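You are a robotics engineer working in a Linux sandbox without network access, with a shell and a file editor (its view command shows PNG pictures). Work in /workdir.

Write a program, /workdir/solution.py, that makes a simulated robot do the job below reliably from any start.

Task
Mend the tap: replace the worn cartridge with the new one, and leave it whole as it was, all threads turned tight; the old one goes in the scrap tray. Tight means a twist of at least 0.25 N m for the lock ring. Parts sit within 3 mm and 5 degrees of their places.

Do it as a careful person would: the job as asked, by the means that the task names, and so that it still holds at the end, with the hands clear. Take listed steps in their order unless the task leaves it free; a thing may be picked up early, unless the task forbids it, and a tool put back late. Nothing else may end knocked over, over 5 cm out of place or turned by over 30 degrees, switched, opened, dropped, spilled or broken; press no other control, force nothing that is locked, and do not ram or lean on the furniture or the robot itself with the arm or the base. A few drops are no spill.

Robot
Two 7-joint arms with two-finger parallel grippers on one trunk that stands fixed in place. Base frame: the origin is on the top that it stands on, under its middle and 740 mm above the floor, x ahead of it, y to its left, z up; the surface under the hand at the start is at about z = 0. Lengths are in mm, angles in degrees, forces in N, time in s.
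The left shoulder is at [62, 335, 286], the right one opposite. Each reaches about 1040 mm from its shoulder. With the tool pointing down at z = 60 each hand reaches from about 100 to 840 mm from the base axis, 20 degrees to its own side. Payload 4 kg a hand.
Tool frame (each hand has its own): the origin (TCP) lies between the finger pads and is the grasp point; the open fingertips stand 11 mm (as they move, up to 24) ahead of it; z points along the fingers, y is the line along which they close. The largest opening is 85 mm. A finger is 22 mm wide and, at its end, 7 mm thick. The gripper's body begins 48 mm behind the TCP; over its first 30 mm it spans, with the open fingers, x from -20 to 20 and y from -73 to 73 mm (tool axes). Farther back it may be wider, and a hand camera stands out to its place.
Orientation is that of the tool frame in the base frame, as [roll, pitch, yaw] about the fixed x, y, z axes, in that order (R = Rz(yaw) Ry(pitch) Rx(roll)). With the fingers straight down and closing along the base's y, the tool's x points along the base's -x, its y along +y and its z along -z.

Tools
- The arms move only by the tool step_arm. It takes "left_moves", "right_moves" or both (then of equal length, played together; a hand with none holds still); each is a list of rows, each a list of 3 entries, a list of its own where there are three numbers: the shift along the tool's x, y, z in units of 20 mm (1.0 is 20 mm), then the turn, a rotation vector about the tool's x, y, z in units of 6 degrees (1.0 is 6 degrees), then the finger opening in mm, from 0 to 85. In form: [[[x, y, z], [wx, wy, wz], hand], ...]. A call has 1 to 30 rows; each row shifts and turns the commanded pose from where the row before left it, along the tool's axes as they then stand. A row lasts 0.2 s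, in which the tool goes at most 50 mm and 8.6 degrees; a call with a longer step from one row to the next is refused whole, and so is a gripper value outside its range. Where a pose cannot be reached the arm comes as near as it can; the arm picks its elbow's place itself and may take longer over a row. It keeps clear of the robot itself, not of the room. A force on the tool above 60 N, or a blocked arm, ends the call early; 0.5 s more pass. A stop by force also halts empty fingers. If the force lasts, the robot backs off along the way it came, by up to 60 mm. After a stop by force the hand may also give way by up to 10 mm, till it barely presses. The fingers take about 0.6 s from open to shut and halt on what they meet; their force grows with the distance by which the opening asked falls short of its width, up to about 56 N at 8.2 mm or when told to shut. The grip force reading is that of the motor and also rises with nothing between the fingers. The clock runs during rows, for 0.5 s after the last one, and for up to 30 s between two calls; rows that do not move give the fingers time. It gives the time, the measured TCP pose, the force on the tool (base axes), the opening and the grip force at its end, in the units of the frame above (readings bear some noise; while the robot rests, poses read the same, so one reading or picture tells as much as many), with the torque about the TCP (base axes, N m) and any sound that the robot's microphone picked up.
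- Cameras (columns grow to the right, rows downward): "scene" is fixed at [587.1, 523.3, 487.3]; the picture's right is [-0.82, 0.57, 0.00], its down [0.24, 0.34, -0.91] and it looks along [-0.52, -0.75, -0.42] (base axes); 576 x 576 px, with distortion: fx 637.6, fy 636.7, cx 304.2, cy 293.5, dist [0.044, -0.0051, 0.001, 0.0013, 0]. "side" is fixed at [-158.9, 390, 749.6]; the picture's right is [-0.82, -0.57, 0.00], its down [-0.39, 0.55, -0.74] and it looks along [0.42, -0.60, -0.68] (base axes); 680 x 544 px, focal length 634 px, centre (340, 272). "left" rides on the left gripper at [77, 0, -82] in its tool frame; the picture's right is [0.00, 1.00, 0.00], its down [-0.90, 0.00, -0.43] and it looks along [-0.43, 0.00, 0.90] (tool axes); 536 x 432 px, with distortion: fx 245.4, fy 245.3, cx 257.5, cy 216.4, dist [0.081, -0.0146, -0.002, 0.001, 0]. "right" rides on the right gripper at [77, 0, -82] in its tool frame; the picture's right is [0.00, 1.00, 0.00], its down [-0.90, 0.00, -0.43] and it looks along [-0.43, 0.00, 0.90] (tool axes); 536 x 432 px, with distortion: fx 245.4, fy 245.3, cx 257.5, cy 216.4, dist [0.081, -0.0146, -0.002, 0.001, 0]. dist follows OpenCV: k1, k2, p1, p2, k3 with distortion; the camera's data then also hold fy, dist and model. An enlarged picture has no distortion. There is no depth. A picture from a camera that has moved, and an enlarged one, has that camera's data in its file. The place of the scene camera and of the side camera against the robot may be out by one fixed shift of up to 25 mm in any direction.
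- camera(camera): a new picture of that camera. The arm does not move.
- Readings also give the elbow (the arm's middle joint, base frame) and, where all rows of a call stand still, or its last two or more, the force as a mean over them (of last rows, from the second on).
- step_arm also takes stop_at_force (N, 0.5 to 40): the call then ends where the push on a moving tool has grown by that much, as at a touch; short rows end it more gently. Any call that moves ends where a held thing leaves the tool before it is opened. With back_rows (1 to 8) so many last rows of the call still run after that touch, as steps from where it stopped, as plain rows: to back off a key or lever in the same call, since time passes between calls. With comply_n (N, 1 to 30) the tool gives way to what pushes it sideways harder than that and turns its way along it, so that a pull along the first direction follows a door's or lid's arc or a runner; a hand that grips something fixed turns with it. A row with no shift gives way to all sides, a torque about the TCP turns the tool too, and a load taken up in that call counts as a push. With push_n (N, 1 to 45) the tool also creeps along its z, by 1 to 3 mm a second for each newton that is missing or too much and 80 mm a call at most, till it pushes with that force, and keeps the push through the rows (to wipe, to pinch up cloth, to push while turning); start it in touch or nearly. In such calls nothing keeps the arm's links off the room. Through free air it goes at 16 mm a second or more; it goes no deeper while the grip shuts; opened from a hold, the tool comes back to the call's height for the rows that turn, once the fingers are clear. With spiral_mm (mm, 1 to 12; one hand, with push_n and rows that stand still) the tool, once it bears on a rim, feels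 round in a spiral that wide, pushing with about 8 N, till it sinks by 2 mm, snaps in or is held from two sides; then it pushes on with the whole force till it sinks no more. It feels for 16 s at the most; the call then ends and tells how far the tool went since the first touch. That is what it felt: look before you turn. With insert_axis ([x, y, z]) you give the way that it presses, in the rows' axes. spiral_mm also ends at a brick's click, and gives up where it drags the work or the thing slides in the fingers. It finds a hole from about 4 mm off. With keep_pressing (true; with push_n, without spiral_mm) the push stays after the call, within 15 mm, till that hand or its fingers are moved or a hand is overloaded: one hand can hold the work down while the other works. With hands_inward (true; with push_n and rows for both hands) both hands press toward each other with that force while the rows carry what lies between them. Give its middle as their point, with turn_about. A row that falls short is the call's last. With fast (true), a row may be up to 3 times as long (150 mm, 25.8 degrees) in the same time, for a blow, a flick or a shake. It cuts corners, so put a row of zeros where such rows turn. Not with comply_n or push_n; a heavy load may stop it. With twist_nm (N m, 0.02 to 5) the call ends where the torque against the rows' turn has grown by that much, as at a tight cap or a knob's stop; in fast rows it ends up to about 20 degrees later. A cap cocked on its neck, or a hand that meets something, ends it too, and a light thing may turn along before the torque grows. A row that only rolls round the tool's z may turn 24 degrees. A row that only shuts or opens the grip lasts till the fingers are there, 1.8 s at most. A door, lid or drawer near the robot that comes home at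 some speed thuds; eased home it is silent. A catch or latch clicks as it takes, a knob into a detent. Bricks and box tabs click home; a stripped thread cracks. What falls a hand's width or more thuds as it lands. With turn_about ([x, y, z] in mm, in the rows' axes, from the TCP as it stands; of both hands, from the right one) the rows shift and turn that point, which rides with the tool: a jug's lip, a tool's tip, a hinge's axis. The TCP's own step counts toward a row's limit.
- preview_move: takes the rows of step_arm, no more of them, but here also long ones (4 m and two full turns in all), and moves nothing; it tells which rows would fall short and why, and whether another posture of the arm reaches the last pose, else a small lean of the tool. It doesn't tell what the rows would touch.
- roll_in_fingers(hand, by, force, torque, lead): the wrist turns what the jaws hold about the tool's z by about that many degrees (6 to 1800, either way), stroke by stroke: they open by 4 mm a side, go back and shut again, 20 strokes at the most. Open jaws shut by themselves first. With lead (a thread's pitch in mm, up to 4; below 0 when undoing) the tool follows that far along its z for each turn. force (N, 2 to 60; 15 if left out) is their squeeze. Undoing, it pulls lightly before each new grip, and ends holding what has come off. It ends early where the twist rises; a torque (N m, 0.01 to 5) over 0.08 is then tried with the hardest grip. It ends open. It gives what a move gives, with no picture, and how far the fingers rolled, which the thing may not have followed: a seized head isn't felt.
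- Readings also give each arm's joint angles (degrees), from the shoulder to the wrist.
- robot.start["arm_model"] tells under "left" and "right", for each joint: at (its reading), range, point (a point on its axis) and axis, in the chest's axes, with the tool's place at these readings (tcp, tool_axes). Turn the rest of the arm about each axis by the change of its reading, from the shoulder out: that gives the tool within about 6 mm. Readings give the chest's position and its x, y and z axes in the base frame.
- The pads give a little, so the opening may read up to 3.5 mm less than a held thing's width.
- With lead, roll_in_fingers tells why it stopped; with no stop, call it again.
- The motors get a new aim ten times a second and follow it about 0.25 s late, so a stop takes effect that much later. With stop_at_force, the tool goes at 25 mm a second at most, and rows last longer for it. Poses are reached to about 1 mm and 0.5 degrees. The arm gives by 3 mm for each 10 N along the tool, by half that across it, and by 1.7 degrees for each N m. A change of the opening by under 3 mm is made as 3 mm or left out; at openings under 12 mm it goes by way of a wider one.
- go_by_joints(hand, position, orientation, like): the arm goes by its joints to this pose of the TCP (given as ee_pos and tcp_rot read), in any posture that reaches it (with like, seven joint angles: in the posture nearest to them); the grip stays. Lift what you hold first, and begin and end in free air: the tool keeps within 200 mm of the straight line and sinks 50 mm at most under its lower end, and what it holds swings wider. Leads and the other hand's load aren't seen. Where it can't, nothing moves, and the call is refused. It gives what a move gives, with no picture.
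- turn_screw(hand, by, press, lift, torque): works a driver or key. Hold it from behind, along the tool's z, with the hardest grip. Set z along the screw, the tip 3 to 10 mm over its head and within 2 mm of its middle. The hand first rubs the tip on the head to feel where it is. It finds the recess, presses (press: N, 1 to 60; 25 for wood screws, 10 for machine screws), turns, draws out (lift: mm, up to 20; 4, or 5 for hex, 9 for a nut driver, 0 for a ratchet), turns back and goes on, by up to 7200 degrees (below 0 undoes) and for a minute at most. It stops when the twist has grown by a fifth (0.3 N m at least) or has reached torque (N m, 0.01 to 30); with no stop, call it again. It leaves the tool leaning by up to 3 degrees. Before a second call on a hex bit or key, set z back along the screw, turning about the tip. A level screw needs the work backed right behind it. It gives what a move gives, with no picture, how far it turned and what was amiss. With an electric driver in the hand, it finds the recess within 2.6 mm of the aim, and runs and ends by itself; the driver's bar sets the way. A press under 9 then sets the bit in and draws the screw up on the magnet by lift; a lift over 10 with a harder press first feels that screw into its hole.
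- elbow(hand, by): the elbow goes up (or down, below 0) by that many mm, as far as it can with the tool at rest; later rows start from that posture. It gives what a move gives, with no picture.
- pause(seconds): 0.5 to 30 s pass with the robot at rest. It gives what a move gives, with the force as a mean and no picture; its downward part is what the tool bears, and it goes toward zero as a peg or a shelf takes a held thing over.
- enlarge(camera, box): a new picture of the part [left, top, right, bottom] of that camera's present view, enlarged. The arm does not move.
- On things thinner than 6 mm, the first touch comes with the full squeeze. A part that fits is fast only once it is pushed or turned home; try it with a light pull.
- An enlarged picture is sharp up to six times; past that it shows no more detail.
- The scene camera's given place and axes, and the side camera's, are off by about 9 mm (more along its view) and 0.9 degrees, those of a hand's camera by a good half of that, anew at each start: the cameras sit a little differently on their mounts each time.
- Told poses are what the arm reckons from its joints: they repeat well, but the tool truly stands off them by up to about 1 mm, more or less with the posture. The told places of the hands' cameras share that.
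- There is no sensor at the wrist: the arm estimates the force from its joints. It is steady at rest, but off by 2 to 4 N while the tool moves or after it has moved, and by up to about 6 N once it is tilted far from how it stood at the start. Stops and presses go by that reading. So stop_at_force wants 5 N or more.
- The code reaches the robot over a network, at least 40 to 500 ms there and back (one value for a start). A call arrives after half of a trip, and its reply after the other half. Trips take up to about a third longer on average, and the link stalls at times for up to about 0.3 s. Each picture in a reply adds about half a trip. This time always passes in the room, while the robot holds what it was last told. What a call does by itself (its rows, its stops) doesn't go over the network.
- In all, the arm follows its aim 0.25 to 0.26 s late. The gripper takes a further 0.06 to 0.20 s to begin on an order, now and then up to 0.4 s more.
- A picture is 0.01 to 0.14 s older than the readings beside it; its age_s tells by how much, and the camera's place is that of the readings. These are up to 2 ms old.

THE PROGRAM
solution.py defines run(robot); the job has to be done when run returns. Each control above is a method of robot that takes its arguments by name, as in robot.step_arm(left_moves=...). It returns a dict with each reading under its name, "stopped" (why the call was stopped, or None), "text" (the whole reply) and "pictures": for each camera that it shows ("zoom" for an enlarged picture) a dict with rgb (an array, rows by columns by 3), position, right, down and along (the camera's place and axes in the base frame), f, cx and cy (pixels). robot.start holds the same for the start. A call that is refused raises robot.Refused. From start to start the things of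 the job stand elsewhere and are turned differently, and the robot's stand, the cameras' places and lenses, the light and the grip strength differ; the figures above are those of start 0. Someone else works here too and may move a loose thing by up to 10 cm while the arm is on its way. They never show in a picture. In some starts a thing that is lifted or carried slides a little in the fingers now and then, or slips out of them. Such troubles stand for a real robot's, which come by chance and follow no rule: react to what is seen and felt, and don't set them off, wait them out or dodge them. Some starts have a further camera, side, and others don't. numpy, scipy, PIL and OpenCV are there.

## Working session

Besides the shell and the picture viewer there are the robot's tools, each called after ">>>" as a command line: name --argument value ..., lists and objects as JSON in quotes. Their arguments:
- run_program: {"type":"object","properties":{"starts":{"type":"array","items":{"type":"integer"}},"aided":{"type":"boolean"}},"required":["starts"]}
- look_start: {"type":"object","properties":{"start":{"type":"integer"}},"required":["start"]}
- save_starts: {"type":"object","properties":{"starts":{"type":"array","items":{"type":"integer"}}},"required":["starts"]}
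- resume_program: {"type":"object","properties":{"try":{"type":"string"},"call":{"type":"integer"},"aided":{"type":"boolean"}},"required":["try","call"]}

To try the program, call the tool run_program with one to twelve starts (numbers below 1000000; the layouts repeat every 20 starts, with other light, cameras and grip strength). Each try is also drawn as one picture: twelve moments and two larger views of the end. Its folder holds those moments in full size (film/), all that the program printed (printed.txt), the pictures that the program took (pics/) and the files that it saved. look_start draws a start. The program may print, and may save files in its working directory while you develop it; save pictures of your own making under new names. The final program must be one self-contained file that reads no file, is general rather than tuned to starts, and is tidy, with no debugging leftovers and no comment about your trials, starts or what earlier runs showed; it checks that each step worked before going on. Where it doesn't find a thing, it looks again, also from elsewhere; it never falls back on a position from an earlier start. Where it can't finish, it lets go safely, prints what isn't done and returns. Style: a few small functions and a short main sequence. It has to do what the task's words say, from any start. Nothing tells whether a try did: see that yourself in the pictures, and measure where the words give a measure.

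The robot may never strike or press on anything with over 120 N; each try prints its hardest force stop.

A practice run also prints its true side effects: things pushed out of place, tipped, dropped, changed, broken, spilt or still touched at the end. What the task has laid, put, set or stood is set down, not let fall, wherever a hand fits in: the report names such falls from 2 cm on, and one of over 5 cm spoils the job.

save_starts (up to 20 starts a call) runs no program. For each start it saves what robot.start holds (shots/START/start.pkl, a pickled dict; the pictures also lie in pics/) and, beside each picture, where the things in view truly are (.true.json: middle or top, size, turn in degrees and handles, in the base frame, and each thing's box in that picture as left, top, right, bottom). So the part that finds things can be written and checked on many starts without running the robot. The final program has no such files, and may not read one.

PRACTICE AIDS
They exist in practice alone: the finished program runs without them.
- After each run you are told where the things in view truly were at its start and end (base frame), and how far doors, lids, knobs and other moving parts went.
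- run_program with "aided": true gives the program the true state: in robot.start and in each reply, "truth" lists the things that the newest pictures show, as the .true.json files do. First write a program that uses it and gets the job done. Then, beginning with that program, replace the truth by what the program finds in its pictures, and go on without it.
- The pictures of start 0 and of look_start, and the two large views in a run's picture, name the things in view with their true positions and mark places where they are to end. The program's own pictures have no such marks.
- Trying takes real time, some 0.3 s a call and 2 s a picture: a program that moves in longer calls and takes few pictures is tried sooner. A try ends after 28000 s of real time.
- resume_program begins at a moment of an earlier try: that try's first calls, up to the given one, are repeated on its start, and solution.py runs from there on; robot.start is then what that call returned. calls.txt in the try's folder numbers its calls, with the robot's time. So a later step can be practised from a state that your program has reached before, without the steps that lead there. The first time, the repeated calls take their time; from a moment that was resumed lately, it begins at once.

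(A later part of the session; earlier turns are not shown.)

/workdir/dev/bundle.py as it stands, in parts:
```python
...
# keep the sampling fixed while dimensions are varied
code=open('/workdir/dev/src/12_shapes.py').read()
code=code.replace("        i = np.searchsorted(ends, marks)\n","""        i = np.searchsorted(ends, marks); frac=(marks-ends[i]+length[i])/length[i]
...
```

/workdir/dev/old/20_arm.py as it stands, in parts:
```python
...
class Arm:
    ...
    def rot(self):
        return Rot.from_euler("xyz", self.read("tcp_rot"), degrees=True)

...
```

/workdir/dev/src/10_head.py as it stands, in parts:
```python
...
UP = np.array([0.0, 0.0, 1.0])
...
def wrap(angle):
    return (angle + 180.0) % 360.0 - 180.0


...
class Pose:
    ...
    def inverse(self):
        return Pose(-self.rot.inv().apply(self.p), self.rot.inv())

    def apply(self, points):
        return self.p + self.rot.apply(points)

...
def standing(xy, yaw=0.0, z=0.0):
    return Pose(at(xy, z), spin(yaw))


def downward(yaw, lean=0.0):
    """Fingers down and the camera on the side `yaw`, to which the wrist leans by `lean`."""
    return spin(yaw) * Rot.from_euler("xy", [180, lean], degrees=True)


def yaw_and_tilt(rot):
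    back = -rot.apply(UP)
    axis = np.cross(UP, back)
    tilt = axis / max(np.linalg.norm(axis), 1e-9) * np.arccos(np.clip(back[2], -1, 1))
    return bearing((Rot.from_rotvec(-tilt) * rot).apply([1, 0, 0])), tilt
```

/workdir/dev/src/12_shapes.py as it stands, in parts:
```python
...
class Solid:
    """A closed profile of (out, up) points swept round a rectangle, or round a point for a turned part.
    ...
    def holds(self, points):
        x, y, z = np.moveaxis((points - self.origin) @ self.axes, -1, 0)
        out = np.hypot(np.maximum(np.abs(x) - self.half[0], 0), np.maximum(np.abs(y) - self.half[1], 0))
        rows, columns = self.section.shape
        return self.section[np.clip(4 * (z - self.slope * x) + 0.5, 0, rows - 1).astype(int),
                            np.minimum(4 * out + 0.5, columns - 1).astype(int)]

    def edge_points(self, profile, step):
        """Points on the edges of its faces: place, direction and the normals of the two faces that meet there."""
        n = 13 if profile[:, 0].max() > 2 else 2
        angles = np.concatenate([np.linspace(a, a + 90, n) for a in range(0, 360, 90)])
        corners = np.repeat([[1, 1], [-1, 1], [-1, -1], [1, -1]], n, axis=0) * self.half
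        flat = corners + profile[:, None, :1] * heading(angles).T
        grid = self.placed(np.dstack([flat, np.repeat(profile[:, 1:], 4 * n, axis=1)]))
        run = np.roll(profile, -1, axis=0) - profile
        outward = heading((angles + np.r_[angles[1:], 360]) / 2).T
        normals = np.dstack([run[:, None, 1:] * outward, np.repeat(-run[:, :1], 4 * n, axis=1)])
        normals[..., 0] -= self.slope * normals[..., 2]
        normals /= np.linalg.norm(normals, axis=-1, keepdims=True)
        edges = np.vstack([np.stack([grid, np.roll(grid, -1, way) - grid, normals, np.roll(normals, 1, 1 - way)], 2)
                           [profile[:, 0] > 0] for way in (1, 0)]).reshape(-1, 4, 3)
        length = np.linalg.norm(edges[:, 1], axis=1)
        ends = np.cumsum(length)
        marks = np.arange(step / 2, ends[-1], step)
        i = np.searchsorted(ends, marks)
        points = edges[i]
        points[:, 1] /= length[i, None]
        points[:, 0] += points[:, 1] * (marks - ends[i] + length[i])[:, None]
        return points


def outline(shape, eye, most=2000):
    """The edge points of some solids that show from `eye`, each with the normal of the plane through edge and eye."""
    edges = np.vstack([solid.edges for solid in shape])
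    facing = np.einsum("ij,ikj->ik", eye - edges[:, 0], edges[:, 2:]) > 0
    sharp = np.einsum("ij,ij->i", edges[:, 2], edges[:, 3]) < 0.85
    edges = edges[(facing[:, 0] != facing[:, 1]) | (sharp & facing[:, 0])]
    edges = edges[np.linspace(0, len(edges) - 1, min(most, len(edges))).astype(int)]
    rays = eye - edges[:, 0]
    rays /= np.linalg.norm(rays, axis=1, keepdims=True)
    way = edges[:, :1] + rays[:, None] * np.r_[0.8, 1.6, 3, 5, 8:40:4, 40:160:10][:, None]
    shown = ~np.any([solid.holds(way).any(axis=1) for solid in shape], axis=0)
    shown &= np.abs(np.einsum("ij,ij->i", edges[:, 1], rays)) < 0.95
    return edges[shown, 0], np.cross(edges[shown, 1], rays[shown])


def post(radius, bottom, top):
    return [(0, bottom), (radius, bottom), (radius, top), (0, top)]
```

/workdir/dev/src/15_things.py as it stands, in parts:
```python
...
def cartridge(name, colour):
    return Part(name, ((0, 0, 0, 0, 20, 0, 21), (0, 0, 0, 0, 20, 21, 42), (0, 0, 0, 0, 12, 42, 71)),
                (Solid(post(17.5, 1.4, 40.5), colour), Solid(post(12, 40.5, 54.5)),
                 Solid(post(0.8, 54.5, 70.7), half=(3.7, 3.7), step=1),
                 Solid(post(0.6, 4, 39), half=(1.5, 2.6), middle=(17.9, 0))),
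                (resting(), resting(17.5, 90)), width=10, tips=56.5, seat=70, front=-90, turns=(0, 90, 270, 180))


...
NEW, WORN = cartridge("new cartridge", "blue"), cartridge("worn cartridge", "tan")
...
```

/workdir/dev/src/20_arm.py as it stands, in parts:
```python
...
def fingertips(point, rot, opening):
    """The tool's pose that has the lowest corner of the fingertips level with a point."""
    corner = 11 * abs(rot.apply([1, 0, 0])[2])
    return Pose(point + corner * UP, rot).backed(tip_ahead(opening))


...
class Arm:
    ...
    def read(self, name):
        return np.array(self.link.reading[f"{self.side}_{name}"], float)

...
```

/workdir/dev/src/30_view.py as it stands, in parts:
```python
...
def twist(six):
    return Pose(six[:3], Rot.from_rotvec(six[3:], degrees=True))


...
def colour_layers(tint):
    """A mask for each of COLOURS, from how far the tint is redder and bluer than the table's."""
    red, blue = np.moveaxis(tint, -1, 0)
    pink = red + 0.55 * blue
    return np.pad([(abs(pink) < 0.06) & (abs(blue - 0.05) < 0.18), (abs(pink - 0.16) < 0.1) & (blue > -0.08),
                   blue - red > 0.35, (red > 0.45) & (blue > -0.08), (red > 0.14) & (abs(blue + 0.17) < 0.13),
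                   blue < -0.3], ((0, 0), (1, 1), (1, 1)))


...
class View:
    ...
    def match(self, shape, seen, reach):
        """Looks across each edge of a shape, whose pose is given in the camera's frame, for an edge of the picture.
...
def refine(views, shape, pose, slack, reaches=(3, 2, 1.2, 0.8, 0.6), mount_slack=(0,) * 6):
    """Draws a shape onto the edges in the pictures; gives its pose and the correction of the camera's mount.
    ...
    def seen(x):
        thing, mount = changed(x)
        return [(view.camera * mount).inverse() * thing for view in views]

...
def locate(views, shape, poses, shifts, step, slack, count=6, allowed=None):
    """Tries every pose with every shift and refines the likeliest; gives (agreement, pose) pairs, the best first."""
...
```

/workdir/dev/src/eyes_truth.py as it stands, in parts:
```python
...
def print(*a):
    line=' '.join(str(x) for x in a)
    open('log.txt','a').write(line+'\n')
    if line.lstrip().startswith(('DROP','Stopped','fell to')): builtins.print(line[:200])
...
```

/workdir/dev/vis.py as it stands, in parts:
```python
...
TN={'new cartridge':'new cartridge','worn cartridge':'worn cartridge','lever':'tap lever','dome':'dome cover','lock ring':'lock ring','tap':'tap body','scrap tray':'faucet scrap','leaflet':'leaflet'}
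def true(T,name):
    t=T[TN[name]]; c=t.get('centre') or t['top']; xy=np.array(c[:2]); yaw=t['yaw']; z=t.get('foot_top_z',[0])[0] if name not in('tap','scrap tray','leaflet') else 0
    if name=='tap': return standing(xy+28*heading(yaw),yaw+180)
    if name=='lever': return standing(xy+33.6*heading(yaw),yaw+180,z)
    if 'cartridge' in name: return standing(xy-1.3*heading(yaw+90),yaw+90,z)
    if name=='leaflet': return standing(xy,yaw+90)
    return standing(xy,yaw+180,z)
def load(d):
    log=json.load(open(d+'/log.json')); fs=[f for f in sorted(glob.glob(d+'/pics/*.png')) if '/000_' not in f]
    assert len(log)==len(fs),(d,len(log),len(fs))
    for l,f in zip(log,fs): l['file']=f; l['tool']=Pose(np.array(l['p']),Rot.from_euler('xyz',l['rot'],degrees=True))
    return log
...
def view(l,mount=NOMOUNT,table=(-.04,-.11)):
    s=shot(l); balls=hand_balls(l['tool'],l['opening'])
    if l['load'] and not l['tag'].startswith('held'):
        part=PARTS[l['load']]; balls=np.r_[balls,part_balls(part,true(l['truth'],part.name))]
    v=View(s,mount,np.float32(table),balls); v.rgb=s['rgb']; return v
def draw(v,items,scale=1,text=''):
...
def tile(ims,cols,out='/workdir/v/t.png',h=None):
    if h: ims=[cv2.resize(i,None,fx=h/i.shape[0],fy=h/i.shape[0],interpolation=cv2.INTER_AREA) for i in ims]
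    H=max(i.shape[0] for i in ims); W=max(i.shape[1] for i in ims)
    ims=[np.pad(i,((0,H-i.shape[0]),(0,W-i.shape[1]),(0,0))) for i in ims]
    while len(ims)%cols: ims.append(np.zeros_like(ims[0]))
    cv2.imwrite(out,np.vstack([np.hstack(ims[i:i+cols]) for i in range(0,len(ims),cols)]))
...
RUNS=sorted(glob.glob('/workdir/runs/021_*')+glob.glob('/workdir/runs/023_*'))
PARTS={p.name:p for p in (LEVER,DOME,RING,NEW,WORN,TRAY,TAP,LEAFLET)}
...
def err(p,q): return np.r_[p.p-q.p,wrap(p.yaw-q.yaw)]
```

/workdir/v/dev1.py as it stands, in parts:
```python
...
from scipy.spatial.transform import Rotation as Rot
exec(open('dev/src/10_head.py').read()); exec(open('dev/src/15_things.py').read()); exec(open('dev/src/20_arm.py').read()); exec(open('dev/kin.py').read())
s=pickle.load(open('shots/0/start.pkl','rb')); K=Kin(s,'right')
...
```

View /workdir/v/t.png

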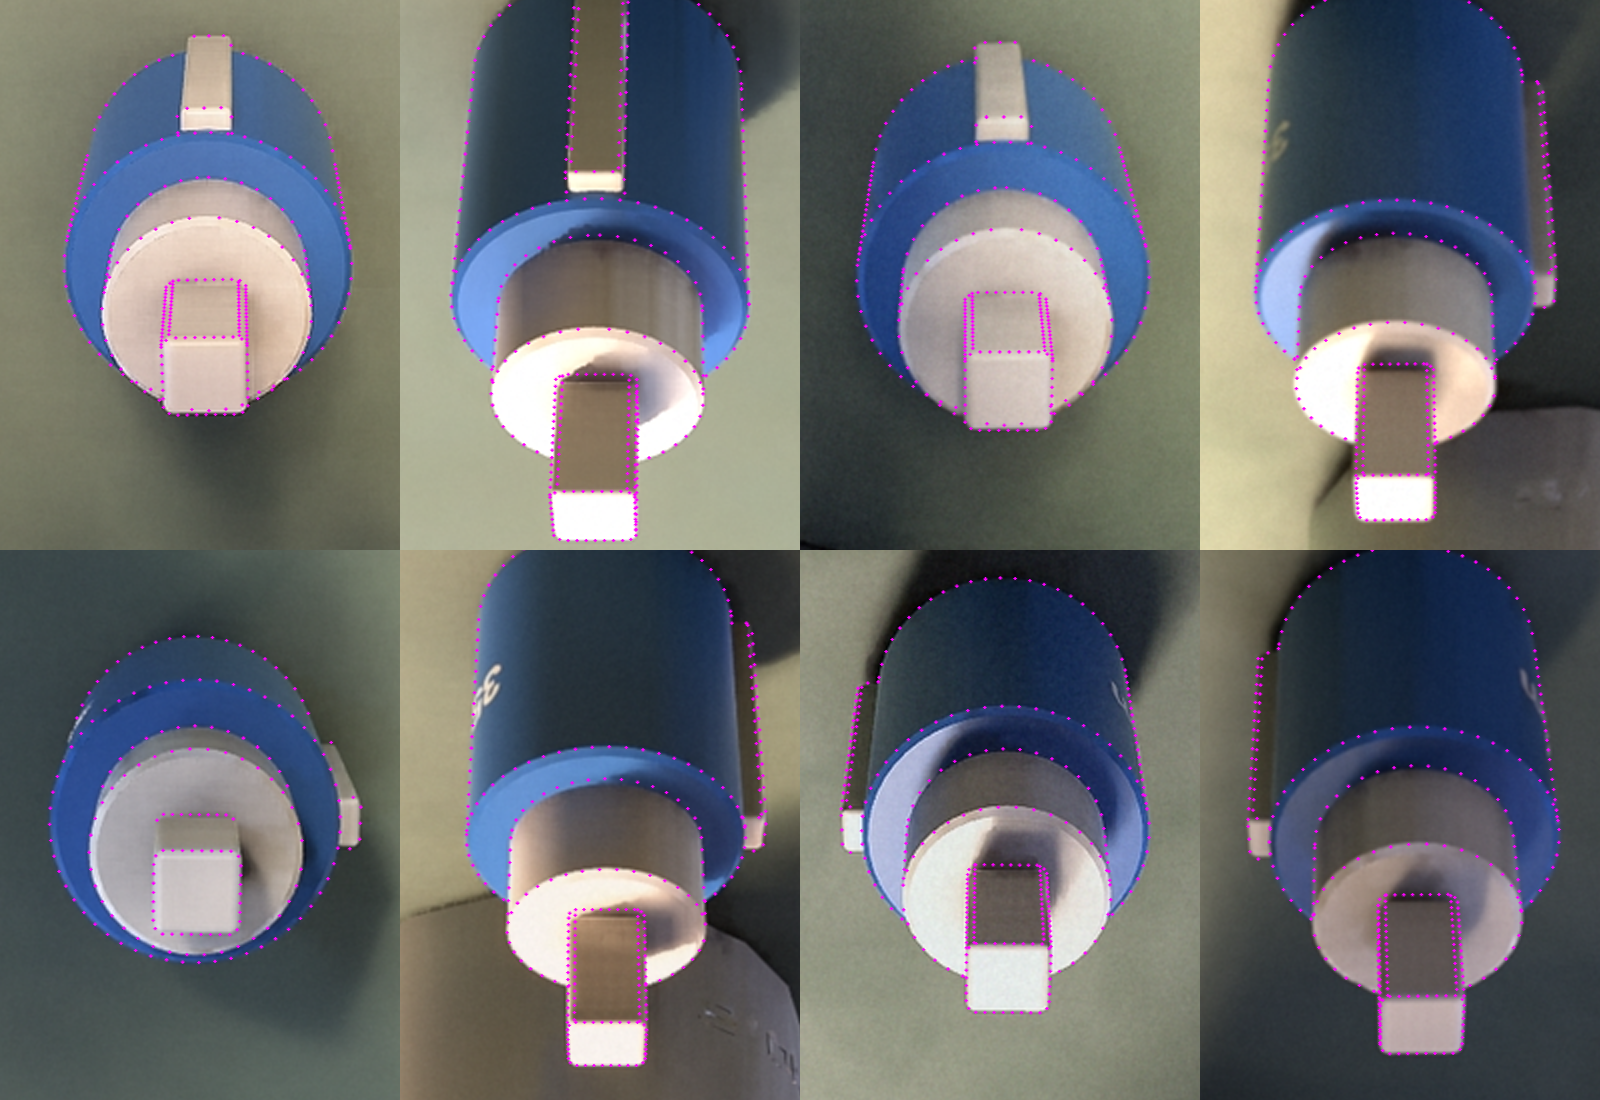

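```bash
cd /workdir; export OMP_NUM_THREADS=1 OPENBLAS_NUM_THREADS=1; python3 - <<'E'
p='dev/src/12_shapes.py'; s=open(p).read()
i=s.index("    edges = edges[np.linspace(0, len(edges)"); j=s.index("def post")
s=s[:i]+'''    rays = (eye - edges[:, 0]) / np.linalg.norm(eye - edges[:, 0], axis=1, keepdims=True)
    normals = np.cross(edges[:, 1], rays)
    ends = np.cumsum(np.linalg.norm(normals, axis=1))
    even = np.searchsorted(ends, np.linspace(0.01, ends[-1] - 0.01, min(most, int(ends[-1]))))
    way = edges[even, :1] + rays[even, None] * np.r_[0.8, 1.6, 3, 5, 8:40:4, 40:160:10][:, None]
    shown = even[~np.any([solid.holds(way).any(axis=1) for solid in shape], axis=0)]
    return edges[shown, 0], normals[shown]


'''+s[j:]
s=s.replace("n = 13 if profile[:, 0].max() > 2 else 2","n = 13 if profile[:, 0].max() > 2 else 3")
open(p,'w').write(s)
p='dev/src/15_things.py'; s=open(p).read()
s=s.replace("Solid(post(0.8, 54.5, 70.7), half=(3.7, 3.7), step=1),","Solid(post(0.8, 54.5, 70.7), half=(3.8, 3.8), step=1),")
s=s.replace("half=(1.5, 2.6), middle=(17.9, 0))","half=(1.5, 2.6), middle=(17.9, 0), step=0.7)")
open(p,'w').write(s)
E
cat > v/c5.py <<'E'
import sys; sys.path.insert(0,'/workdir/dev')
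from vis import *
C=pickle.load(open('v/cal.pkl','rb')); ims=[]; rng=np.random.default_rng(0)
sh=NEW.shape
for d in RUNS:
    log=load(d); m=twist(C[d][0]); ref=C[d][1]
    for i,l in enumerate(log):
        if l['tag']!=sys.argv[1]: continue
        v=view(l,m,ref); tp=true(l['truth'],'new cartridge')
        p=refine([v],sh,tp,(3,3,0,0,0,6) if 'table' in l['tag'] else (3,3,3,2,2,4))[0]
        P=[v.match(sh,v.camera.inverse()*p*standing((0,0),a),.6)[2] for a in range(0,360,5)]
        out=[]
        for ev in (np.array([(x>0).sum()-.4*len(x) for x in P]),np.array([x.sum()-.25*len(x) for x in P]),np.array([(x*x).sum()-.15*len(x) for x in P])):
            near=ev[[-1,0,1]].max(); out.append(f'{5*ev.argmax():4d} {near:.0f} margin {near-ev[4:-3].max():4.0f} ({5*(4+ev[4:-3].argmax()):3d}) |')
        print(d[-3:],f"{round(wrap(l['tool'].yaw-tp.yaw)):5d} {err(p,tp)[3]:5.1f}",*out)
E
python3 v/c5.py "table_new cartridge"; python3 v/c5.py "held_new cartridge"
```

```text
101     0  -0.4    0 147 margin   38 (180) |    0 154 margin   43 (180) |    0 155 margin   44 (180) |
102     0   0.5    0 180 margin   66 (175) |    0 205 margin   77 (175) |    0 216 margin   82 (175) |
103     0   0.2    0 136 margin   32 (180) |    0 125 margin   32 (185) |    0 116 margin   31 (185) |
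104     0  -0.4    0 114 margin   38 (180) |    0 118 margin   39 (180) |    0 118 margin   40 (180) |
105     0  -0.1    0 151 margin   56 (180) |    0 170 margin   66 (180) |    0 177 margin   71 (180) |
106     0  -0.2    0 145 margin   37 (265) |    0 139 margin   37 (265) |    0 131 margin   36 (265) |
107    90  -0.1    0 152 margin   38 ( 90) |    0 165 margin   48 (270) |    0 168 margin   48 (270) |
108    90  -0.8    0 118 margin   15 (265) |    0 123 margin   17 (265) |    0 122 margin   17 (265) |
112    90  -0.8    0 131 margin   28 (265) |    0 135 margin   28 (275) |    0 133 margin   26 (275) |
115     0   0.3    0 124 margin   26 (180) |    0 128 margin   29 (180) |    0 126 margin   31 (180) |
109  -180   0.1  180 95 margin   -4 (180) |    5 103 margin    0 (180) |    5 105 margin    1 (180) |
111     0   0.2    0 130 margin   24 (180) |    0 123 margin   27 (180) |    0 117 margin   28 (180) |
113     0  -0.1    0 140 margin   42 (180) |    0 146 margin   44 ( 95) |    0 147 margin   44 ( 95) |
114     0  -0.1    0 136 margin   31 (180) |    0 151 margin   36 (180) |    0 155 margin   39 (180) |
116    90  -0.1    0 143 margin   37 (265) |    0 164 margin   42 (265) |    0 173 margin   45 (265) |
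117   -90   0.6    0 136 margin   26 ( 90) |    0 140 margin   29 ( 90) |    0 137 margin   30 ( 90) |
118   -90   1.2    0 144 margin   26 ( 95) |    5 148 margin   30 ( 95) |    5 145 margin   31 ( 95) |
119   -90  -0.4    0 129 margin   21 ( 90) |    0 142 margin   26 ( 90) |    0 146 margin   28 ( 90) |
119     0  -0.4    0 139 margin   32 (180) |    0 142 margin   35 (180) |    0 141 margin   37 (180) |
120  -180   0.1    0 108 margin   13 (175) |    0 119 margin   11 (175) |    0 123 margin    7 (175) |
120  -180   0.0    0 110 margin   15 (180) |    0 122 margin   13 (175) |    0 127 margin    8 (175) |
122     0   0.3    0 189 margin   84 (180) |    0 205 margin   93 (180) |    0 207 margin   96 (180) |
130     0  -0.6    0 80 margin   14 (180) |    0 80 margin   13 (185) |    0 80 margin   11 (270) |
135     0   0.4    0 136 margin   35 (180) |    0 143 margin   39 (180) |    0 142 margin   40 (180) |
101     0  -0.5    0 97 margin   35 (245) |    0 109 margin   40 (245) |    0 113 margin   42 (245) |
102     0  -0.1    0 130 margin   49 (175) |    0 136 margin   57 (240) |    0 135 margin   57 (240) |
103     0  -0.1    0 91 margin   28 (250) |    0 98 margin   34 (250) |    0 99 margin   36 (250) |
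104     0  -0.5    0 100 margin   40 (175) |    0 106 margin   43 (115) |    0 106 margin   42 (115) |
105     0  -0.1    0 122 margin   58 (245) |    0 137 margin   64 (245) |    0 143 margin   66 (245) |
106     0   0.1    0 108 margin   47 (115) |    0 108 margin   49 (115) |    0 105 margin   47 (115) |
107    90  -0.4  100 90 margin   -2 (100) |  355 99 margin   25 ( 25) |  355 101 margin   23 ( 25) |
108    90  -1.1    0 81 margin   22 (265) |    0 78 margin   22 (265) |    0 72 margin   22 (265) |
112    90  -1.0    0 93 margin   25 ( 20) |    0 96 margin   21 ( 20) |    0 94 margin   18 ( 20) |
115     0   0.2    0 77 margin   15 (170) |    0 73 margin   19 (170) |    0 68 margin   20 (115) |
109   180   0.1   65 63 margin   -2 ( 65) |   65 58 margin   -6 ( 65) |   65 54 margin   -7 ( 65) |
111     0   0.3    0 90 margin   24 (250) |    0 96 margin   26 (250) |    0 96 margin   27 (250) |
113     0  -0.2    0 109 margin   46 (115) |    0 120 margin   50 (115) |    0 123 margin   50 (115) |
114     0  -0.5    0 100 margin   33 (110) |    0 108 margin   35 (110) |    0 110 margin   35 (110) |
116    90   0.3  350 115 margin   11 (115) |  350 121 margin   26 ( 25) |  350 123 margin   24 ( 25) |
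118   -90   0.0    5 113 margin   27 (155) |    5 107 margin   20 (155) |    5 99 margin   15 (155) |
119   -90  -0.1    0 96 margin   19 (155) |    0 91 margin   19 (155) |    0 83 margin   18 (155) |
119     0  -0.3    0 95 margin   36 (250) |    0 99 margin   38 (250) |    0 97 margin   38 (250) |
120  -180  -0.2  295 65 margin   -4 (295) |  295 61 margin   -7 (295) |  295 57 margin   -8 (295) |
130     0  -0.9    0 48 margin    2 (105) |    0 52 margin    5 (105) |    0 53 margin    6 (105) |
135     0  -0.6    0 94 margin   33 (245) |    0 101 margin   40 (245) |    0 102 margin   43 (245) |
```

```bash
cd /workdir; export OMP_NUM_THREADS=1 OPENBLAS_NUM_THREADS=1; cat > v/c6.py <<'E'
import sys; sys.path.insert(0,'/workdir/dev')
from vis import *
C=pickle.load(open('v/cal.pkl','rb')); rng=np.random.default_rng(0); R={}; ims=[]
def hold_on(part, turn, lean=0.0): return fingertips(part.tips * UP, downward(turn, lean), part.width).inverse()
for d in RUNS[int(sys.argv[1])::2]:
    log=load(d); m=twist(C[d][0]); ref=C[d][1]
    for i,l in enumerate(log):
        if not l['tag'].startswith('held_'): continue
        th=PARTS[l['tag'][5:]]; V=[view(l,m,ref)]; tp=true(l['truth'],th.name); t=time.time(); tool=l['tool']
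        lean=-np.degrees(np.arcsin(tool.rot.apply([1,0,0])[2])); turn=wrap(yaw_and_tilt(tool.rot)[0]-tp.yaw)
        nom=tool*hold_on(th,turn,lean)
        shifts=np.array([tool.rot.apply([x,0,z]) for x in np.arange(-4,5,2) for z in np.arange(-10,11,2)])
        f=locate(V,th.shape,[nom],shifts,2,(2,2,3,1.5,1.5,3),1); p=f[0][1]
        rel=lambda q:(nom.inverse()*q)
        a,b=tool.inverse()*p,tool.inverse()*tp; n=tool.inverse()*nom
        e=np.r_[a.p-b.p,(p.rot*tp.rot.inv()).as_rotvec(degrees=True)]; tl=l['truth'][TN[th.name]]['tilt']
        R.setdefault(th.name,[]).append([*e,f[0][0]])
        if abs(e[:3]).max()>2 or abs(e[3:]).max()>2 or tl>1 or f[0][0]<.5:
            print(d[-3:],i,th.name,'slid',(a.p-n.p).round(1),'true',(b.p-n.p).round(1),'err',e.round(1),'tilt',tl,round(f[0][0],2),round(lean)); ims.append(draw(V[0],[(th.shape,p)],text=f'{d[-3:]} {i}'))
for k,v in R.items(): v=np.array(v); print(k,len(v),'mean',v.mean(0),'std',v.std(0),'min agr',v[:,-1].min().round(2))
tile(ims[:12],4,h=330,out=f'/workdir/v/t{sys.argv[1]}.png')
E
python3 v/c6.py 0 > v/a.txt & python3 v/c6.py 1; wait; cat v/a.txt
```

```text
103 22 worn cartridge slid [-1.5  1.3  2.4] true [-0.9  0.2  0.4] err [-0.5  1.1  2.  -0.1 -0.4 -0.2] tilt 0 0.77 0
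103 27 new cartridge slid [-0.7  0.6  2.6] true [-0.8  0.5  0.2] err [ 0.2  0.1  2.4 -0.5 -1.3 -0.6] tilt 0 0.63 0
107 24 worn cartridge slid [-1.4 -0.9  1.8] true [-0.9  0.8 -0.6] err [-0.5 -1.7  2.4 -0.2  0.3 -0.4] tilt 1 0.74 0
115 27 new cartridge slid [0.1 1.3 2.1] true [-0.3  0.7 -0.3] err [ 0.5  0.6  2.4 -0.2 -0.3 -0. ] tilt 0 0.62 0
111 24 worn cartridge slid [ 2.1 -0.  -2.4] true [-0.1 -0.3 -0.8] err [ 2.2  0.3 -1.5 -0.4  0.   0.5] tilt 0 0.74 0
111 29 new cartridge slid [-2.9 -0.2  6.9] true [-0.5  0.5 -0.6] err [-2.5 -0.7  7.5  0.1 -1.6 -0.5] tilt 0 0.57 0
111 42 lever slid [-0.6  0.4  0.6] true [0.4 0.4 1.1] err [-1.   0.  -0.5 -0.  -0.2 -2.4] tilt 0 0.7 0
114 13 lever slid [ 0.3 -0.   1.7] true [-0.6  0.6  6.8] err [ 0.9 -0.6 -5.1 -0.7 -0.2  0.6] tilt 4 0.29 0
114 27 new cartridge slid [-0.7  0.7  2.9] true [-0.1 -0.1  0.2] err [-0.7  0.8  2.7 -0.8 -1.  -0.7] tilt 1 0.78 0
119 29 new cartridge slid [-1.2 -0.1  2.4] true [0.3 0.3 0.4] err [-1.5 -0.4  2.  -0.3 -1.1 -0.8] tilt 0 0.66 0
119 42 lever slid [0.1 0.7 0. ] true [ 0.2  0.5 -1.1] err [-0.1  0.2  1.1  0.2  0.1 -0.4] tilt 0 0.42 0
135 13 lever slid [-1.6  0.   0.8] true [-0.7 -0.4 -0.1] err [-0.9  0.4  0.9 -0.  -0.  -0.4] tilt 0 0.43 0
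lever 20 mean [-0.5   0.08  0.09 -0.03  0.04 -0.14  0.63] std [0.73 0.65 1.45 0.31 0.27 0.75 0.11] min agr 0.29
dome 19 mean [ 0.27 -0.18  0.4  -0.09 -0.07 -0.04  0.66] std [0.88 0.6  0.43 0.18 0.2  0.06 0.05] min agr 0.55
lock ring 20 mean [-0.13 -0.03  0.59 -0.04 -0.01 -0.03  0.73] std [0.87 0.57 0.51 0.18 0.24 0.07 0.02] min agr 0.7
worn cartridge 11 mean [-0.03 -0.06  0.78 -0.12 -0.09 -0.16  0.75] std [1.25 0.71 1.22 0.2  0.2  0.4  0.02] min agr 0.73
new cartridge 10 mean [-0.65 -0.03  2.44 -0.2  -0.63 -0.44  0.69] std [0.9  0.78 1.77 0.37 0.58 0.27 0.07] min agr 0.57
102 22 worn cartridge slid [-0.5  0.2  4.7] true [-1.2  0.1  8. ] err [ 0.6  0.1 -3.3  0.  -0.  -0.2] tilt 1 0.75 0
102 27 new cartridge slid [-3.3 -0.   3.3] true [-0.2 -0.2  1. ] err [-3.1  0.2  2.4  1.1 -0.1  0.8] tilt 1 0.79 30
104 24 worn cartridge slid [-3.1 -1.5  4.2] true [-1.8  0.4  1.5] err [-1.2 -1.9  2.7  0.3  0.1  0.2] tilt 0 0.72 0
104 42 lever slid [ 0.7  0.6 -0.1] true [-0.2 -0.4 -0.1] err [ 0.9  1.  -0.  -0.   0.1 -1.7] tilt 0 0.37 0
112 16 dome slid [-0.5  0.5  0.5] true [-2.6  0.3  0.3] err [ 2.2  0.2  0.1  0.1  0.  -0. ] tilt 0 0.68 0
109 21 lock ring slid [ 1.7  0.5 -0.9] true [-0.3  0.   1.7] err [ 2.   0.5 -2.6  0.6  0.4 -0. ] tilt 3 0.76 0
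113 27 new cartridge slid [-1.3  0.2  2.2] true [-0.3  0.  -1. ] err [-1.   0.2  3.2 -0.2 -0.7 -0.5] tilt 0 0.73 0
120 24 worn cartridge slid [-2.3  0.9  7.2] true [-1.2  0.8  3.1] err [-1.1  0.1  4.1  0.5  0.1 -0. ] tilt 0 0.73 0
130 29 new cartridge slid [-1.7  0.4  2.8] true [-1.1 -0.2 -0.8] err [-0.6  0.6  3.6  0.1 -0.1 -0.8] tilt 0 0.65 -20
lever 21 mean [ 0.39  0.22  0.29 -0.02  0.03 -0.45  0.64] std [0.49 0.6  0.47 0.22 0.21 0.8  0.08] min agr 0.37
dome 22 mean [ 0.02 -0.06  0.19  0.02  0.   -0.01  0.69] std [0.75 0.64 0.34 0.19 0.16 0.06 0.03] min agr 0.62
lock ring 22 mean [ 0.1  -0.13  0.32 -0.02 -0.   -0.04  0.73] std [0.77 0.54 0.76 0.27 0.18 0.05 0.02] min agr 0.7
worn cartridge 11 mean [-0.52  0.    0.7   0.06 -0.08 -0.15  0.75] std [0.51 0.73 1.9  0.41 0.2  0.29 0.02] min agr 0.7
new cartridge 11 mean [-0.75  0.11  1.12  0.14 -0.18 -0.3   0.73] std [0.95 0.33 1.38 0.36 0.44 0.51 0.04] min agr 0.63
```

```bash
cd /workdir; export OMP_NUM_THREADS=1 OPENBLAS_NUM_THREADS=1; cat > v/c7.py <<'E'
import sys; sys.path.insert(0,'/workdir/dev')
from vis import *
C=pickle.load(open('v/cal.pkl','rb')); ims=[]
for k,i in (('111',29),('102',27),('113',27),('114',13),('104',42),('119',42)):
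    d=[r for r in RUNS if r.endswith(k)][0]; log=load(d); l=log[i]; v=view(l,twist(C[d][0]),C[d][1]); th=PARTS[l['tag'][5:]]; tp=true(l['truth'],th.name)
    p=refine([v],th.shape,tp,(1,1,.05,.1,.1,1))[0]
    im=draw(v,[(th.shape,p)],2,k)
    ims.append(im[:620,250:850] if th is NEW else cv2.resize(im[:,100:950],(600,620)))
tile(ims,3)
E
python3 v/c7.py
```

```text
(no output)
```

View /workdir/v/t.png

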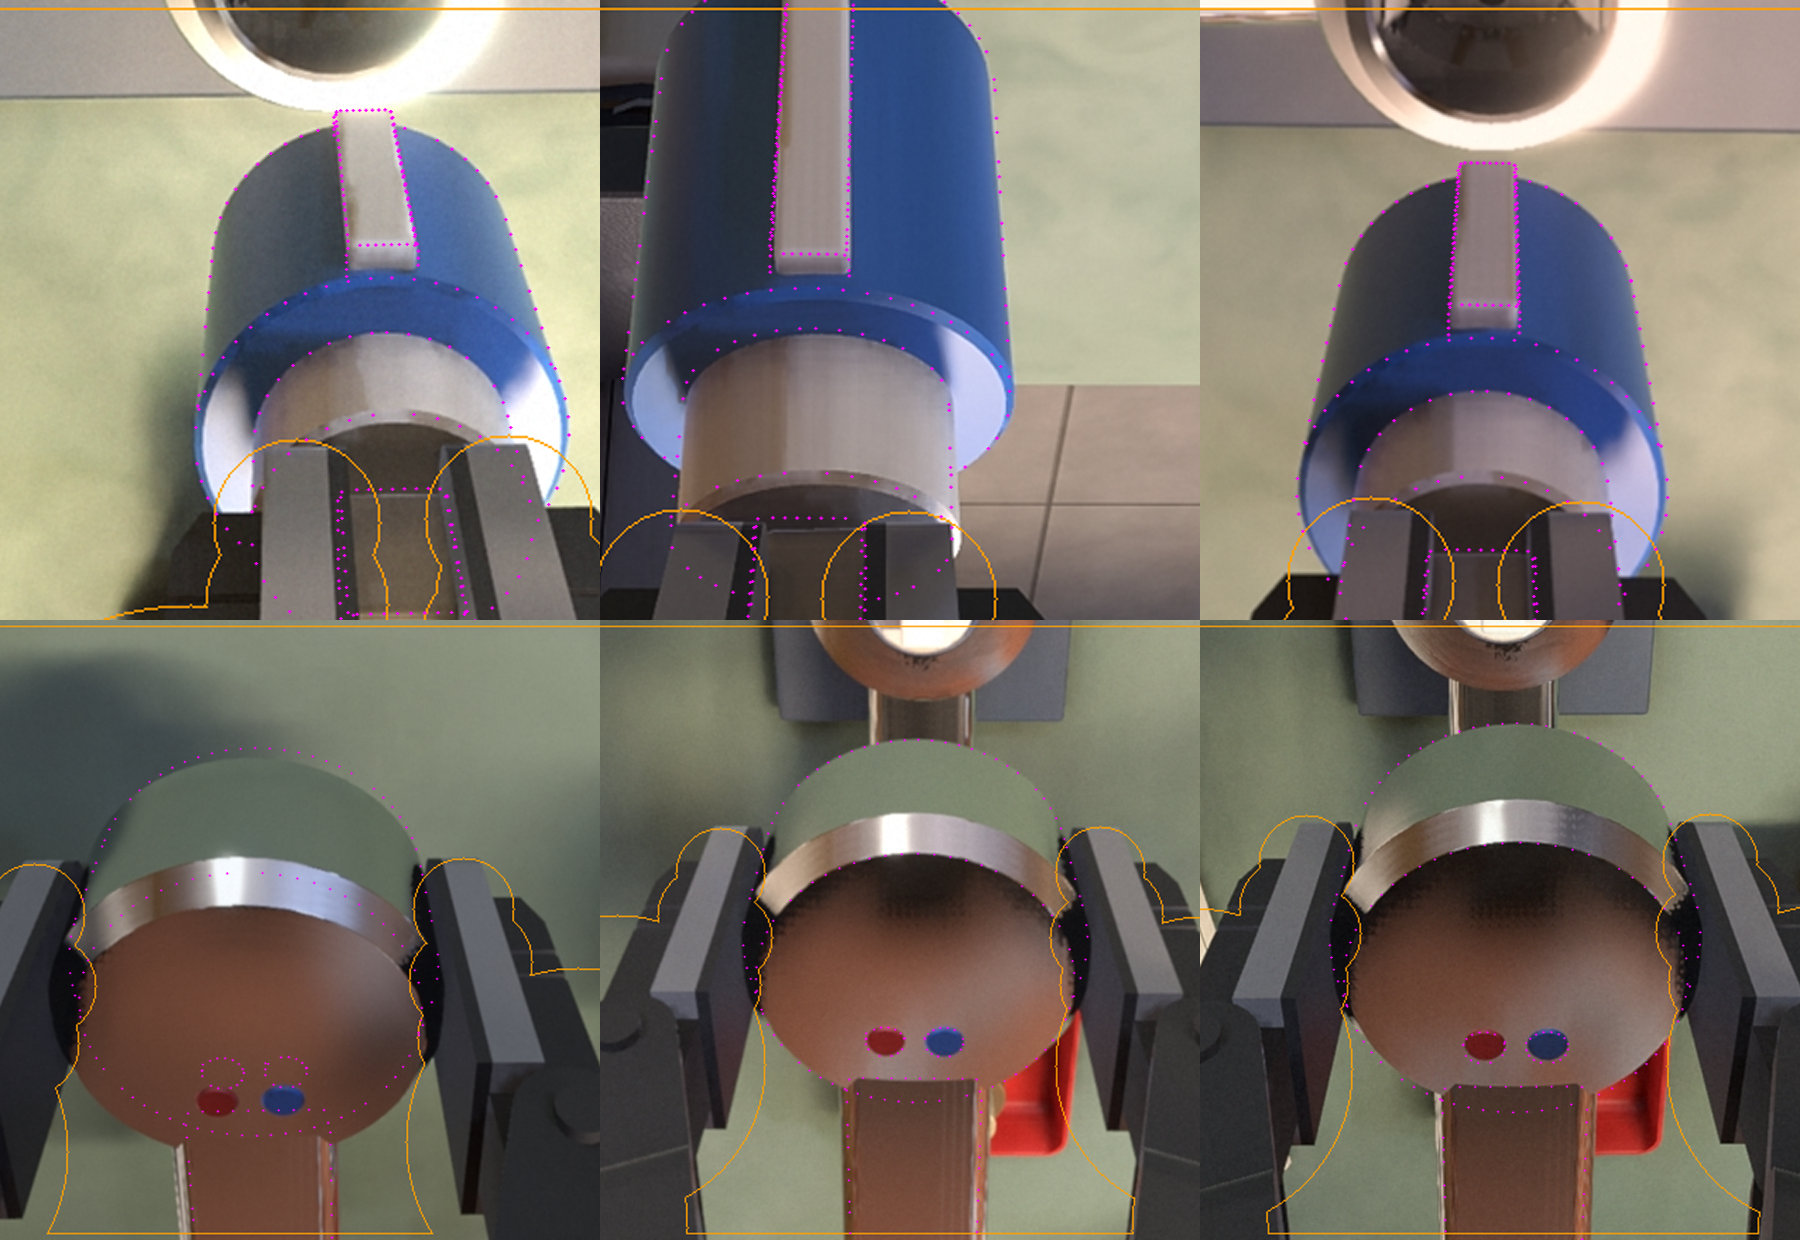

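```bash
cd /workdir; export OMP_NUM_THREADS=1 OPENBLAS_NUM_THREADS=1; grep -h SLID runs/02[13]_*/log.txt | awk -F'hand' '{print $1}' | cut -c8-90 | head -50; cat > v/c8.py <<'E'
import sys; sys.path.insert(0,'/workdir/dev')
from vis import *
C=pickle.load(open('v/cal.pkl','rb'))
sh=(Solid([(0,1),(17.5,1),(17.5,40.2),(16.7,41),(0,41)],'blue'),Solid([(0,41),(12,41),(12,54.2),(11.2,55),(0,55)]),*NEW.shape[2:])
for tag in ('table_new cartridge','held_new cartridge'):
  R={}
  for d in RUNS:
    log=load(d); m=twist(C[d][0]); ref=C[d][1]
    for i,l in enumerate(log):
        if l['tag']!=tag: continue
        v=view(l,m,ref); tp=true(l['truth'],'new cartridge')
        p=refine([v],sh,tp,(3,3,0,0,0,6))[0]; seen=v.camera.inverse()*p
        P,N,W=v.match(sh,seen,.5); S_=seen.apply(P); miss=np.einsum('ij,ij->i',S_,N)
        r=np.hypot(P[:,0],P[:,1]); out=seen.rot.apply(np.c_[P[:,:2]/r[:,None],0*r]); c=np.einsum('ij,ij->i',out,N)
        for x,y,z,rr,mi,cc,w in zip(*P.T,r,miss,c,W):
            rib=x>17 and abs(y)<3.4 and rr>17.55
            k=('rib' if rib else 'stem' if rr<7 else round(rr,0) if 2<z<40 or 41.5<z<54 else round(rr*5)/5 if 0 else round(rr), 'side' if (4.1<z<38.9 or 41.5<z<54 or 55.2<z<70) else round(z,1))
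            if rib and k[1]=='side': cc=np.sign(y)*seen.rot.apply([0,1,0])@N[np.argmin(abs(miss-mi))]
            R.setdefault(k,[]).append((-mi/cc if abs(cc)>.3 else np.nan,w>0))
  print(tag)
  for k,v in sorted(R.items(),key=str):
    v=np.array(v,float); ok=(v[:,1]>0)&np.isfinite(v[:,0])
    if len(v)>40: print('  ',k,len(v),'found',v[:,1].mean().round(2),'radial',np.median(v[ok,0]).round(2))
E
python3 v/c8.py
```

```text
 388.5 new cartridge [-0.7 -0.1 -0.7  0.5  6. ] 
 392.4 new cartridge [ 0.6  0.   0.  -0.1 -6. ] 
 99.3 lever [-0.3  0.9  2.7  0.5  4. ] 
 336.7 lock ring [ 1.700e+00  2.040e+01  1.498e+02 -1.000e-01  0.000e+00] 
 292.0 new cartridge [ 48.2  56.8 165.3  18.   90. ] 
 324.1 new cartridge [ 0.3 -0.3 -0.2 -0.3  9. ] 
 330.9 new cartridge [  0.2   0.2   0.7   0.2 -10. ] 
 196.9 dome [-0.8 -0.3 -5.7 -0.3 -1. ] 
 334.4 worn cartridge [-0.1  0.5  2.6 -1.1  0. ] 
 339.3 worn cartridge [0.3 0.  3.2 0.5 0. ] 
 340.0 lock ring [-0.6  0.6  2.5  0.7  0. ] 
 410.0 new cartridge [ 100.5  -37.2  166.2 -120.6   86. ] 
 389.1 new cartridge [-0.8 -1.3 -0.1 -0.9 24. ] 
 394.8 new cartridge [  0.    0.8   0.2   0.2 -25. ] 
table_new cartridge
   ('rib', 'side') 1121 found 0.97 radial -0.02
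   ('rib', np.float64(39.0)) 297 found 0.85 radial 0.04
   ('rib', np.float64(4.0)) 168 found 0.66 radial -0.02
   ('stem', 'side') 684 found 0.81 radial -0.15
   ('stem', np.float64(54.5)) 258 found 0.58 radial 0.2
   ('stem', np.float64(70.7)) 788 found 0.8 radial -0.22
   (11, np.float64(55.0)) 686 found 0.44 radial 0.05
   (12, np.float64(41.0)) 372 found 0.97 radial 0.01
   (12, np.float64(54.2)) 746 found 0.92 radial 0.06
   (17, np.float64(1.0)) 502 found 0.96 radial -0.07
   (17, np.float64(40.2)) 1006 found 0.93 radial 0.03
   (17, np.float64(41.0)) 951 found 0.68 radial -0.01
   (np.float64(12.0), 'side') 141 found 0.93 radial 0.02
   (np.float64(18.0), 'side') 295 found 0.94 radial -0.09
held_new cartridge
   ('rib', 'side') 1232 found 0.91 radial -0.01
   ('rib', np.float64(39.0)) 257 found 0.66 radial 0.13
   ('rib', np.float64(4.0)) 157 found 0.55 radial -0.03
   ('stem', np.float64(54.5)) 126 found 0.52 radial -0.44
   ('stem', np.float64(70.7)) 169 found 0.67 radial -0.28
   (11, np.float64(55.0)) 178 found 0.96 radial 0.02
   (12, np.float64(41.0)) 323 found 0.93 radial 0.03
   (12, np.float64(54.2)) 199 found 0.75 radial 0.09
   (17, np.float64(1.0)) 416 found 0.96 radial -0.17
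   (17, np.float64(40.2)) 616 found 0.91 radial 0.03
   (17, np.float64(41.0)) 565 found 0.83 radial 0.01
   (np.float64(12.0), 'side') 73 found 0.95 radial 0.04
   (np.float64(18.0), 'side') 326 found 0.96 radial -0.12
```

```bash
cd /workdir; export OMP_NUM_THREADS=1 OPENBLAS_NUM_THREADS=1; python3 - <<'E'
p='dev/src/15_things.py'; s=open(p).read()
s=s.replace('''(Solid(post(17.5, 1.4, 40.5), colour), Solid(post(12, 40.5, 54.5)),
                 Solid(post(0.8, 54.5, 70.7), half=(3.8, 3.8), step=1),''','''(Solid([(0, 1), (17.35, 1), (17.5, 40.2), (16.7, 41), (0, 41)], colour),
                 Solid([(0, 41), (12, 41), (12, 54.2), (11.2, 55), (0, 55)]),
                 Solid(post(0.8, 55, 70.7), half=(3.65, 3.65), step=1),''')
open(p,'w').write(s)
p='dev/src/30_view.py'; s=open(p).read()
s=s.replace('''    return np.pad([(abs(pink) < 0.06) & (abs(blue - 0.05) < 0.18), (abs(pink - 0.16) < 0.1) & (blue > -0.08),
                   blue - red > 0.35,''','''    return np.pad([(abs(pink) < 0.06) & (abs(blue - 0.05) < 0.18), pink > 0.06,
                   blue - red > 0.35,''')
open(p,'w').write(s)
E
sed -i 's/(2,2,3,1.5,1.5,3),1)/(.6,.6,3,1.5,1.5,3),1)/' v/c6.py
python3 v/c6.py 0 > v/a.txt & python3 v/c6.py 1; wait; cat v/a.txt
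```

```text
101 40 lever slid [-1.7 -0.1  0.9] true [0.4 0.1 0.3] err [-2.1 -0.2  0.6  0.6 -0.1 -0.6] tilt 0 0.67 0
103 22 worn cartridge slid [-1.7  0.7  2.8] true [-0.9  0.2  0.4] err [-0.8  0.5  2.4  0.   0.3 -1.2] tilt 0 0.72 0
105 15 lever slid [-1.8  0.2  1. ] true [ 0.4 -0.5  1.2] err [-2.2  0.7 -0.2  0.5 -0.  -0.9] tilt 1 0.69 0
105 18 dome slid [ 1.8 -0.  -0.6] true [-0.4 -0.4 -0.5] err [ 2.1  0.3 -0.1  0.1 -0.2 -0. ] tilt 0 0.71 0
107 15 lever slid [-3.8  0.   2. ] true [-1.   0.3 -0.7] err [-2.7 -0.3  2.7 -0.2  1.2  0. ] tilt 0 0.55 0
107 24 worn cartridge slid [-1.7 -0.4  2.5] true [-0.9  0.8 -0.6] err [-0.8 -1.2  3.1 -0.  -0.2  0.3] tilt 1 0.78 0
107 29 new cartridge slid [-2.  -0.7  3.7] true [ 0.1 -0.1  0.7] err [-2.1 -0.6  3.  -0.8 -0.5 -0.3] tilt 0 0.68 30
115 13 lever slid [-1.7 -0.1  1. ] true [0.4 0.4 0.3] err [-2.1 -0.5  0.8 -0.4 -0.6  0.8] tilt 0 0.68 0
115 19 lock ring slid [-1.8  0.3  3.1] true [-0.6  0.4 -0.1] err [-1.1 -0.1  3.1  1.   0.3  0. ] tilt 0 0.57 0
115 22 worn cartridge slid [-1.6  0.1  1.3] true [ 0.4 -0.3 -0.8] err [-2.   0.4  2.2 -0.1 -0.1 -0. ] tilt 0 0.79 0
111 18 dome slid [ 1.7  0.1 -0.9] true [-0.8  0.5  0.3] err [ 2.5 -0.4 -1.3  0.4  0.4 -0. ] tilt 1 0.65 0
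111 29 new cartridge slid [-1.6 -0.1  2.6] true [-0.5  0.5 -0.6] err [-1.1 -0.6  3.2 -0.2 -0.1  0.6] tilt 0 0.62 0
111 42 lever slid [-1.8  0.2  1.4] true [0.4 0.4 1.1] err [-2.1 -0.2  0.4  0.8 -0.5 -2.1] tilt 0 0.66 0
114 13 lever slid [-2.  -0.   3.5] true [-0.6  0.6  6.8] err [-1.4 -0.7 -3.4 -0.7 -0.2  0.5] tilt 4 0.53 0
114 27 new cartridge slid [-1.7  0.3  4.9] true [-0.1 -0.1  0.2] err [-1.6  0.4  4.8 -0.3 -0.4 -1. ] tilt 1 0.68 0
117 22 worn cartridge slid [-1.6 -0.   3.2] true [ 0.2 -0.2  0.3] err [-1.7  0.2  2.9  0.2 -0.3  0.3] tilt 0 0.78 0
119 13 lever slid [-3.8  0.2  3.7] true [0.4 0.1 0.6] err [-4.2  0.1  3.1  1.   1.   1.3] tilt 0 0.56 0
119 25 new cartridge slid [0.1 0.2 0.7] true [ 0.4 -0.5 -1.3] err [-0.2  0.6  2.1 -0.1 -0.2 -0.7] tilt 0 0.75 10
122 21 lock ring slid [-1.7 -0.2  9.1] true [-0.1  0.7  6.9] err [-1.6 -1.   2.1  0.4  0.7 -0.1] tilt 0 0.7 0
122 24 worn cartridge slid [ 1.7 -0.1 -1.2] true [-0.9 -0.   0.5] err [ 2.6 -0.1 -1.7 -0.4 -0.1  0.4] tilt 0 0.78 0
135 13 lever slid [-1.9  0.   1. ] true [-0.7 -0.4 -0.1] err [-1.2  0.4  1.1 -0.2 -0.1 -0.5] tilt 0 0.47 0
135 22 worn cartridge slid [-1.8  0.2  2.9] true [-0.7 -0.5  0.8] err [-1.   0.7  2.1  0.2  0.1 -0.3] tilt 0 0.78 0
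135 27 new cartridge slid [-1.7 -0.   4.9] true [-0.6 -0.4 -0.2] err [-1.1  0.4  5.1 -0.1 -0.5 -1.6] tilt 0 0.67 0
135 32 lock ring slid [-1.8 -0.3  1.9] true [ 0.5 -0.2 -0. ] err [-2.3 -0.1  2.   0.5 -0.5 -0.1] tilt 0 0.69 0
lever 20 mean [-1.11  0.02  0.57  0.17  0.04 -0.07  0.65] std [1.23 0.53 1.35 0.48 0.47 0.79 0.06] min agr 0.47
dome 19 mean [ 0.09 -0.12  0.57 -0.23 -0.17 -0.    0.67] std [1.24 0.54 0.61 0.4  0.32 0.07 0.03] min agr 0.62
lock ring 20 mean [-0.57 -0.04  1.05  0.15 -0.04 -0.03  0.71] std [0.97 0.47 0.8  0.33 0.41 0.08 0.04] min agr 0.57
worn cartridge 11 mean [-0.27  0.08  1.32 -0.06 -0.24  0.02  0.77] std [1.41 0.48 1.41 0.18 0.33 0.49 0.02] min agr 0.72
new cartridge 10 mean [-0.83 -0.09  2.25 -0.18 -0.19 -0.39  0.69] std [0.94 0.56 1.74 0.37 0.23 0.56 0.04] min agr 0.62
102 19 lock ring slid [-1.8  0.5  6.7] true [0.2 1.  3.5] err [-2.1 -0.5  3.2  1.4  0.5  0. ] tilt 0 0.59 0
102 27 new cartridge slid [-4.5  0.1  6.7] true [-0.2 -0.2  1. ] err [-4.3  0.3  5.7  1.2  0.7  1.9] tilt 1 0.72 30
102 44 lever slid [-1.8  0.2  1.5] true [-1.4  0.  -0.7] err [-0.4  0.2  2.2  0.9 -0.8 -1. ] tilt 0 0.57 0
106 27 new cartridge slid [-1.6 -0.3  3. ] true [ 0.1 -0.1  0.8] err [-1.7 -0.2  2.2  0.2 -0.3  0.5] tilt 0 0.76 0
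112 19 lock ring slid [-1.8 -0.6  2.8] true [ 1.2 -0.2  1.7] err [-3.  -0.4  1.1  0.7  0.6  0. ] tilt 1 0.65 0
109 21 lock ring slid [ 1.9  0.4 -1.1] true [-0.3  0.   1.7] err [ 2.2  0.4 -2.8  0.7  0.2  0. ] tilt 3 0.74 0
116 42 lever slid [-1.9 -0.1  2.6] true [0.3 0.6 0.8] err [-2.2 -0.7  1.8  0.8 -0.1 -1.4] tilt 1 0.57 0
118 24 worn cartridge slid [-0.3  0.2 -2.4] true [-0.8 -0.4 -0. ] err [ 0.5  0.6 -2.3 -1.  -0.2  0.4] tilt 1 0.79 0
120 24 worn cartridge slid [-1.7  0.4  5.2] true [-1.2  0.8  3.1] err [-0.5 -0.4  2.1  0.1  0.5 -1.1] tilt 0 0.76 0
lever 21 mean [-0.01  0.11  0.62  0.29 -0.02 -0.37  0.66] std [0.87 0.48 0.75 0.34 0.39 0.72 0.04] min agr 0.56
dome 22 mean [-0.23 -0.1   0.41 -0.18  0.06 -0.    0.68] std [0.91 0.54 0.64 0.36 0.36 0.05 0.02] min agr 0.64
lock ring 22 mean [-0.27 -0.12  0.72  0.2  -0.12 -0.05  0.71] std [1.09 0.46 1.07 0.4  0.34 0.08 0.04] min agr 0.59
worn cartridge 11 mean [-0.31  0.04  0.22 -0.05 -0.12 -0.01  0.78] std [0.49 0.52 1.27 0.36 0.31 0.63 0.03] min agr 0.73
new cartridge 11 mean [-0.46  0.08  0.55  0.3   0.19 -0.22  0.75] std [1.48 0.27 1.99 0.3  0.29 0.88 0.04] min agr 0.65
```

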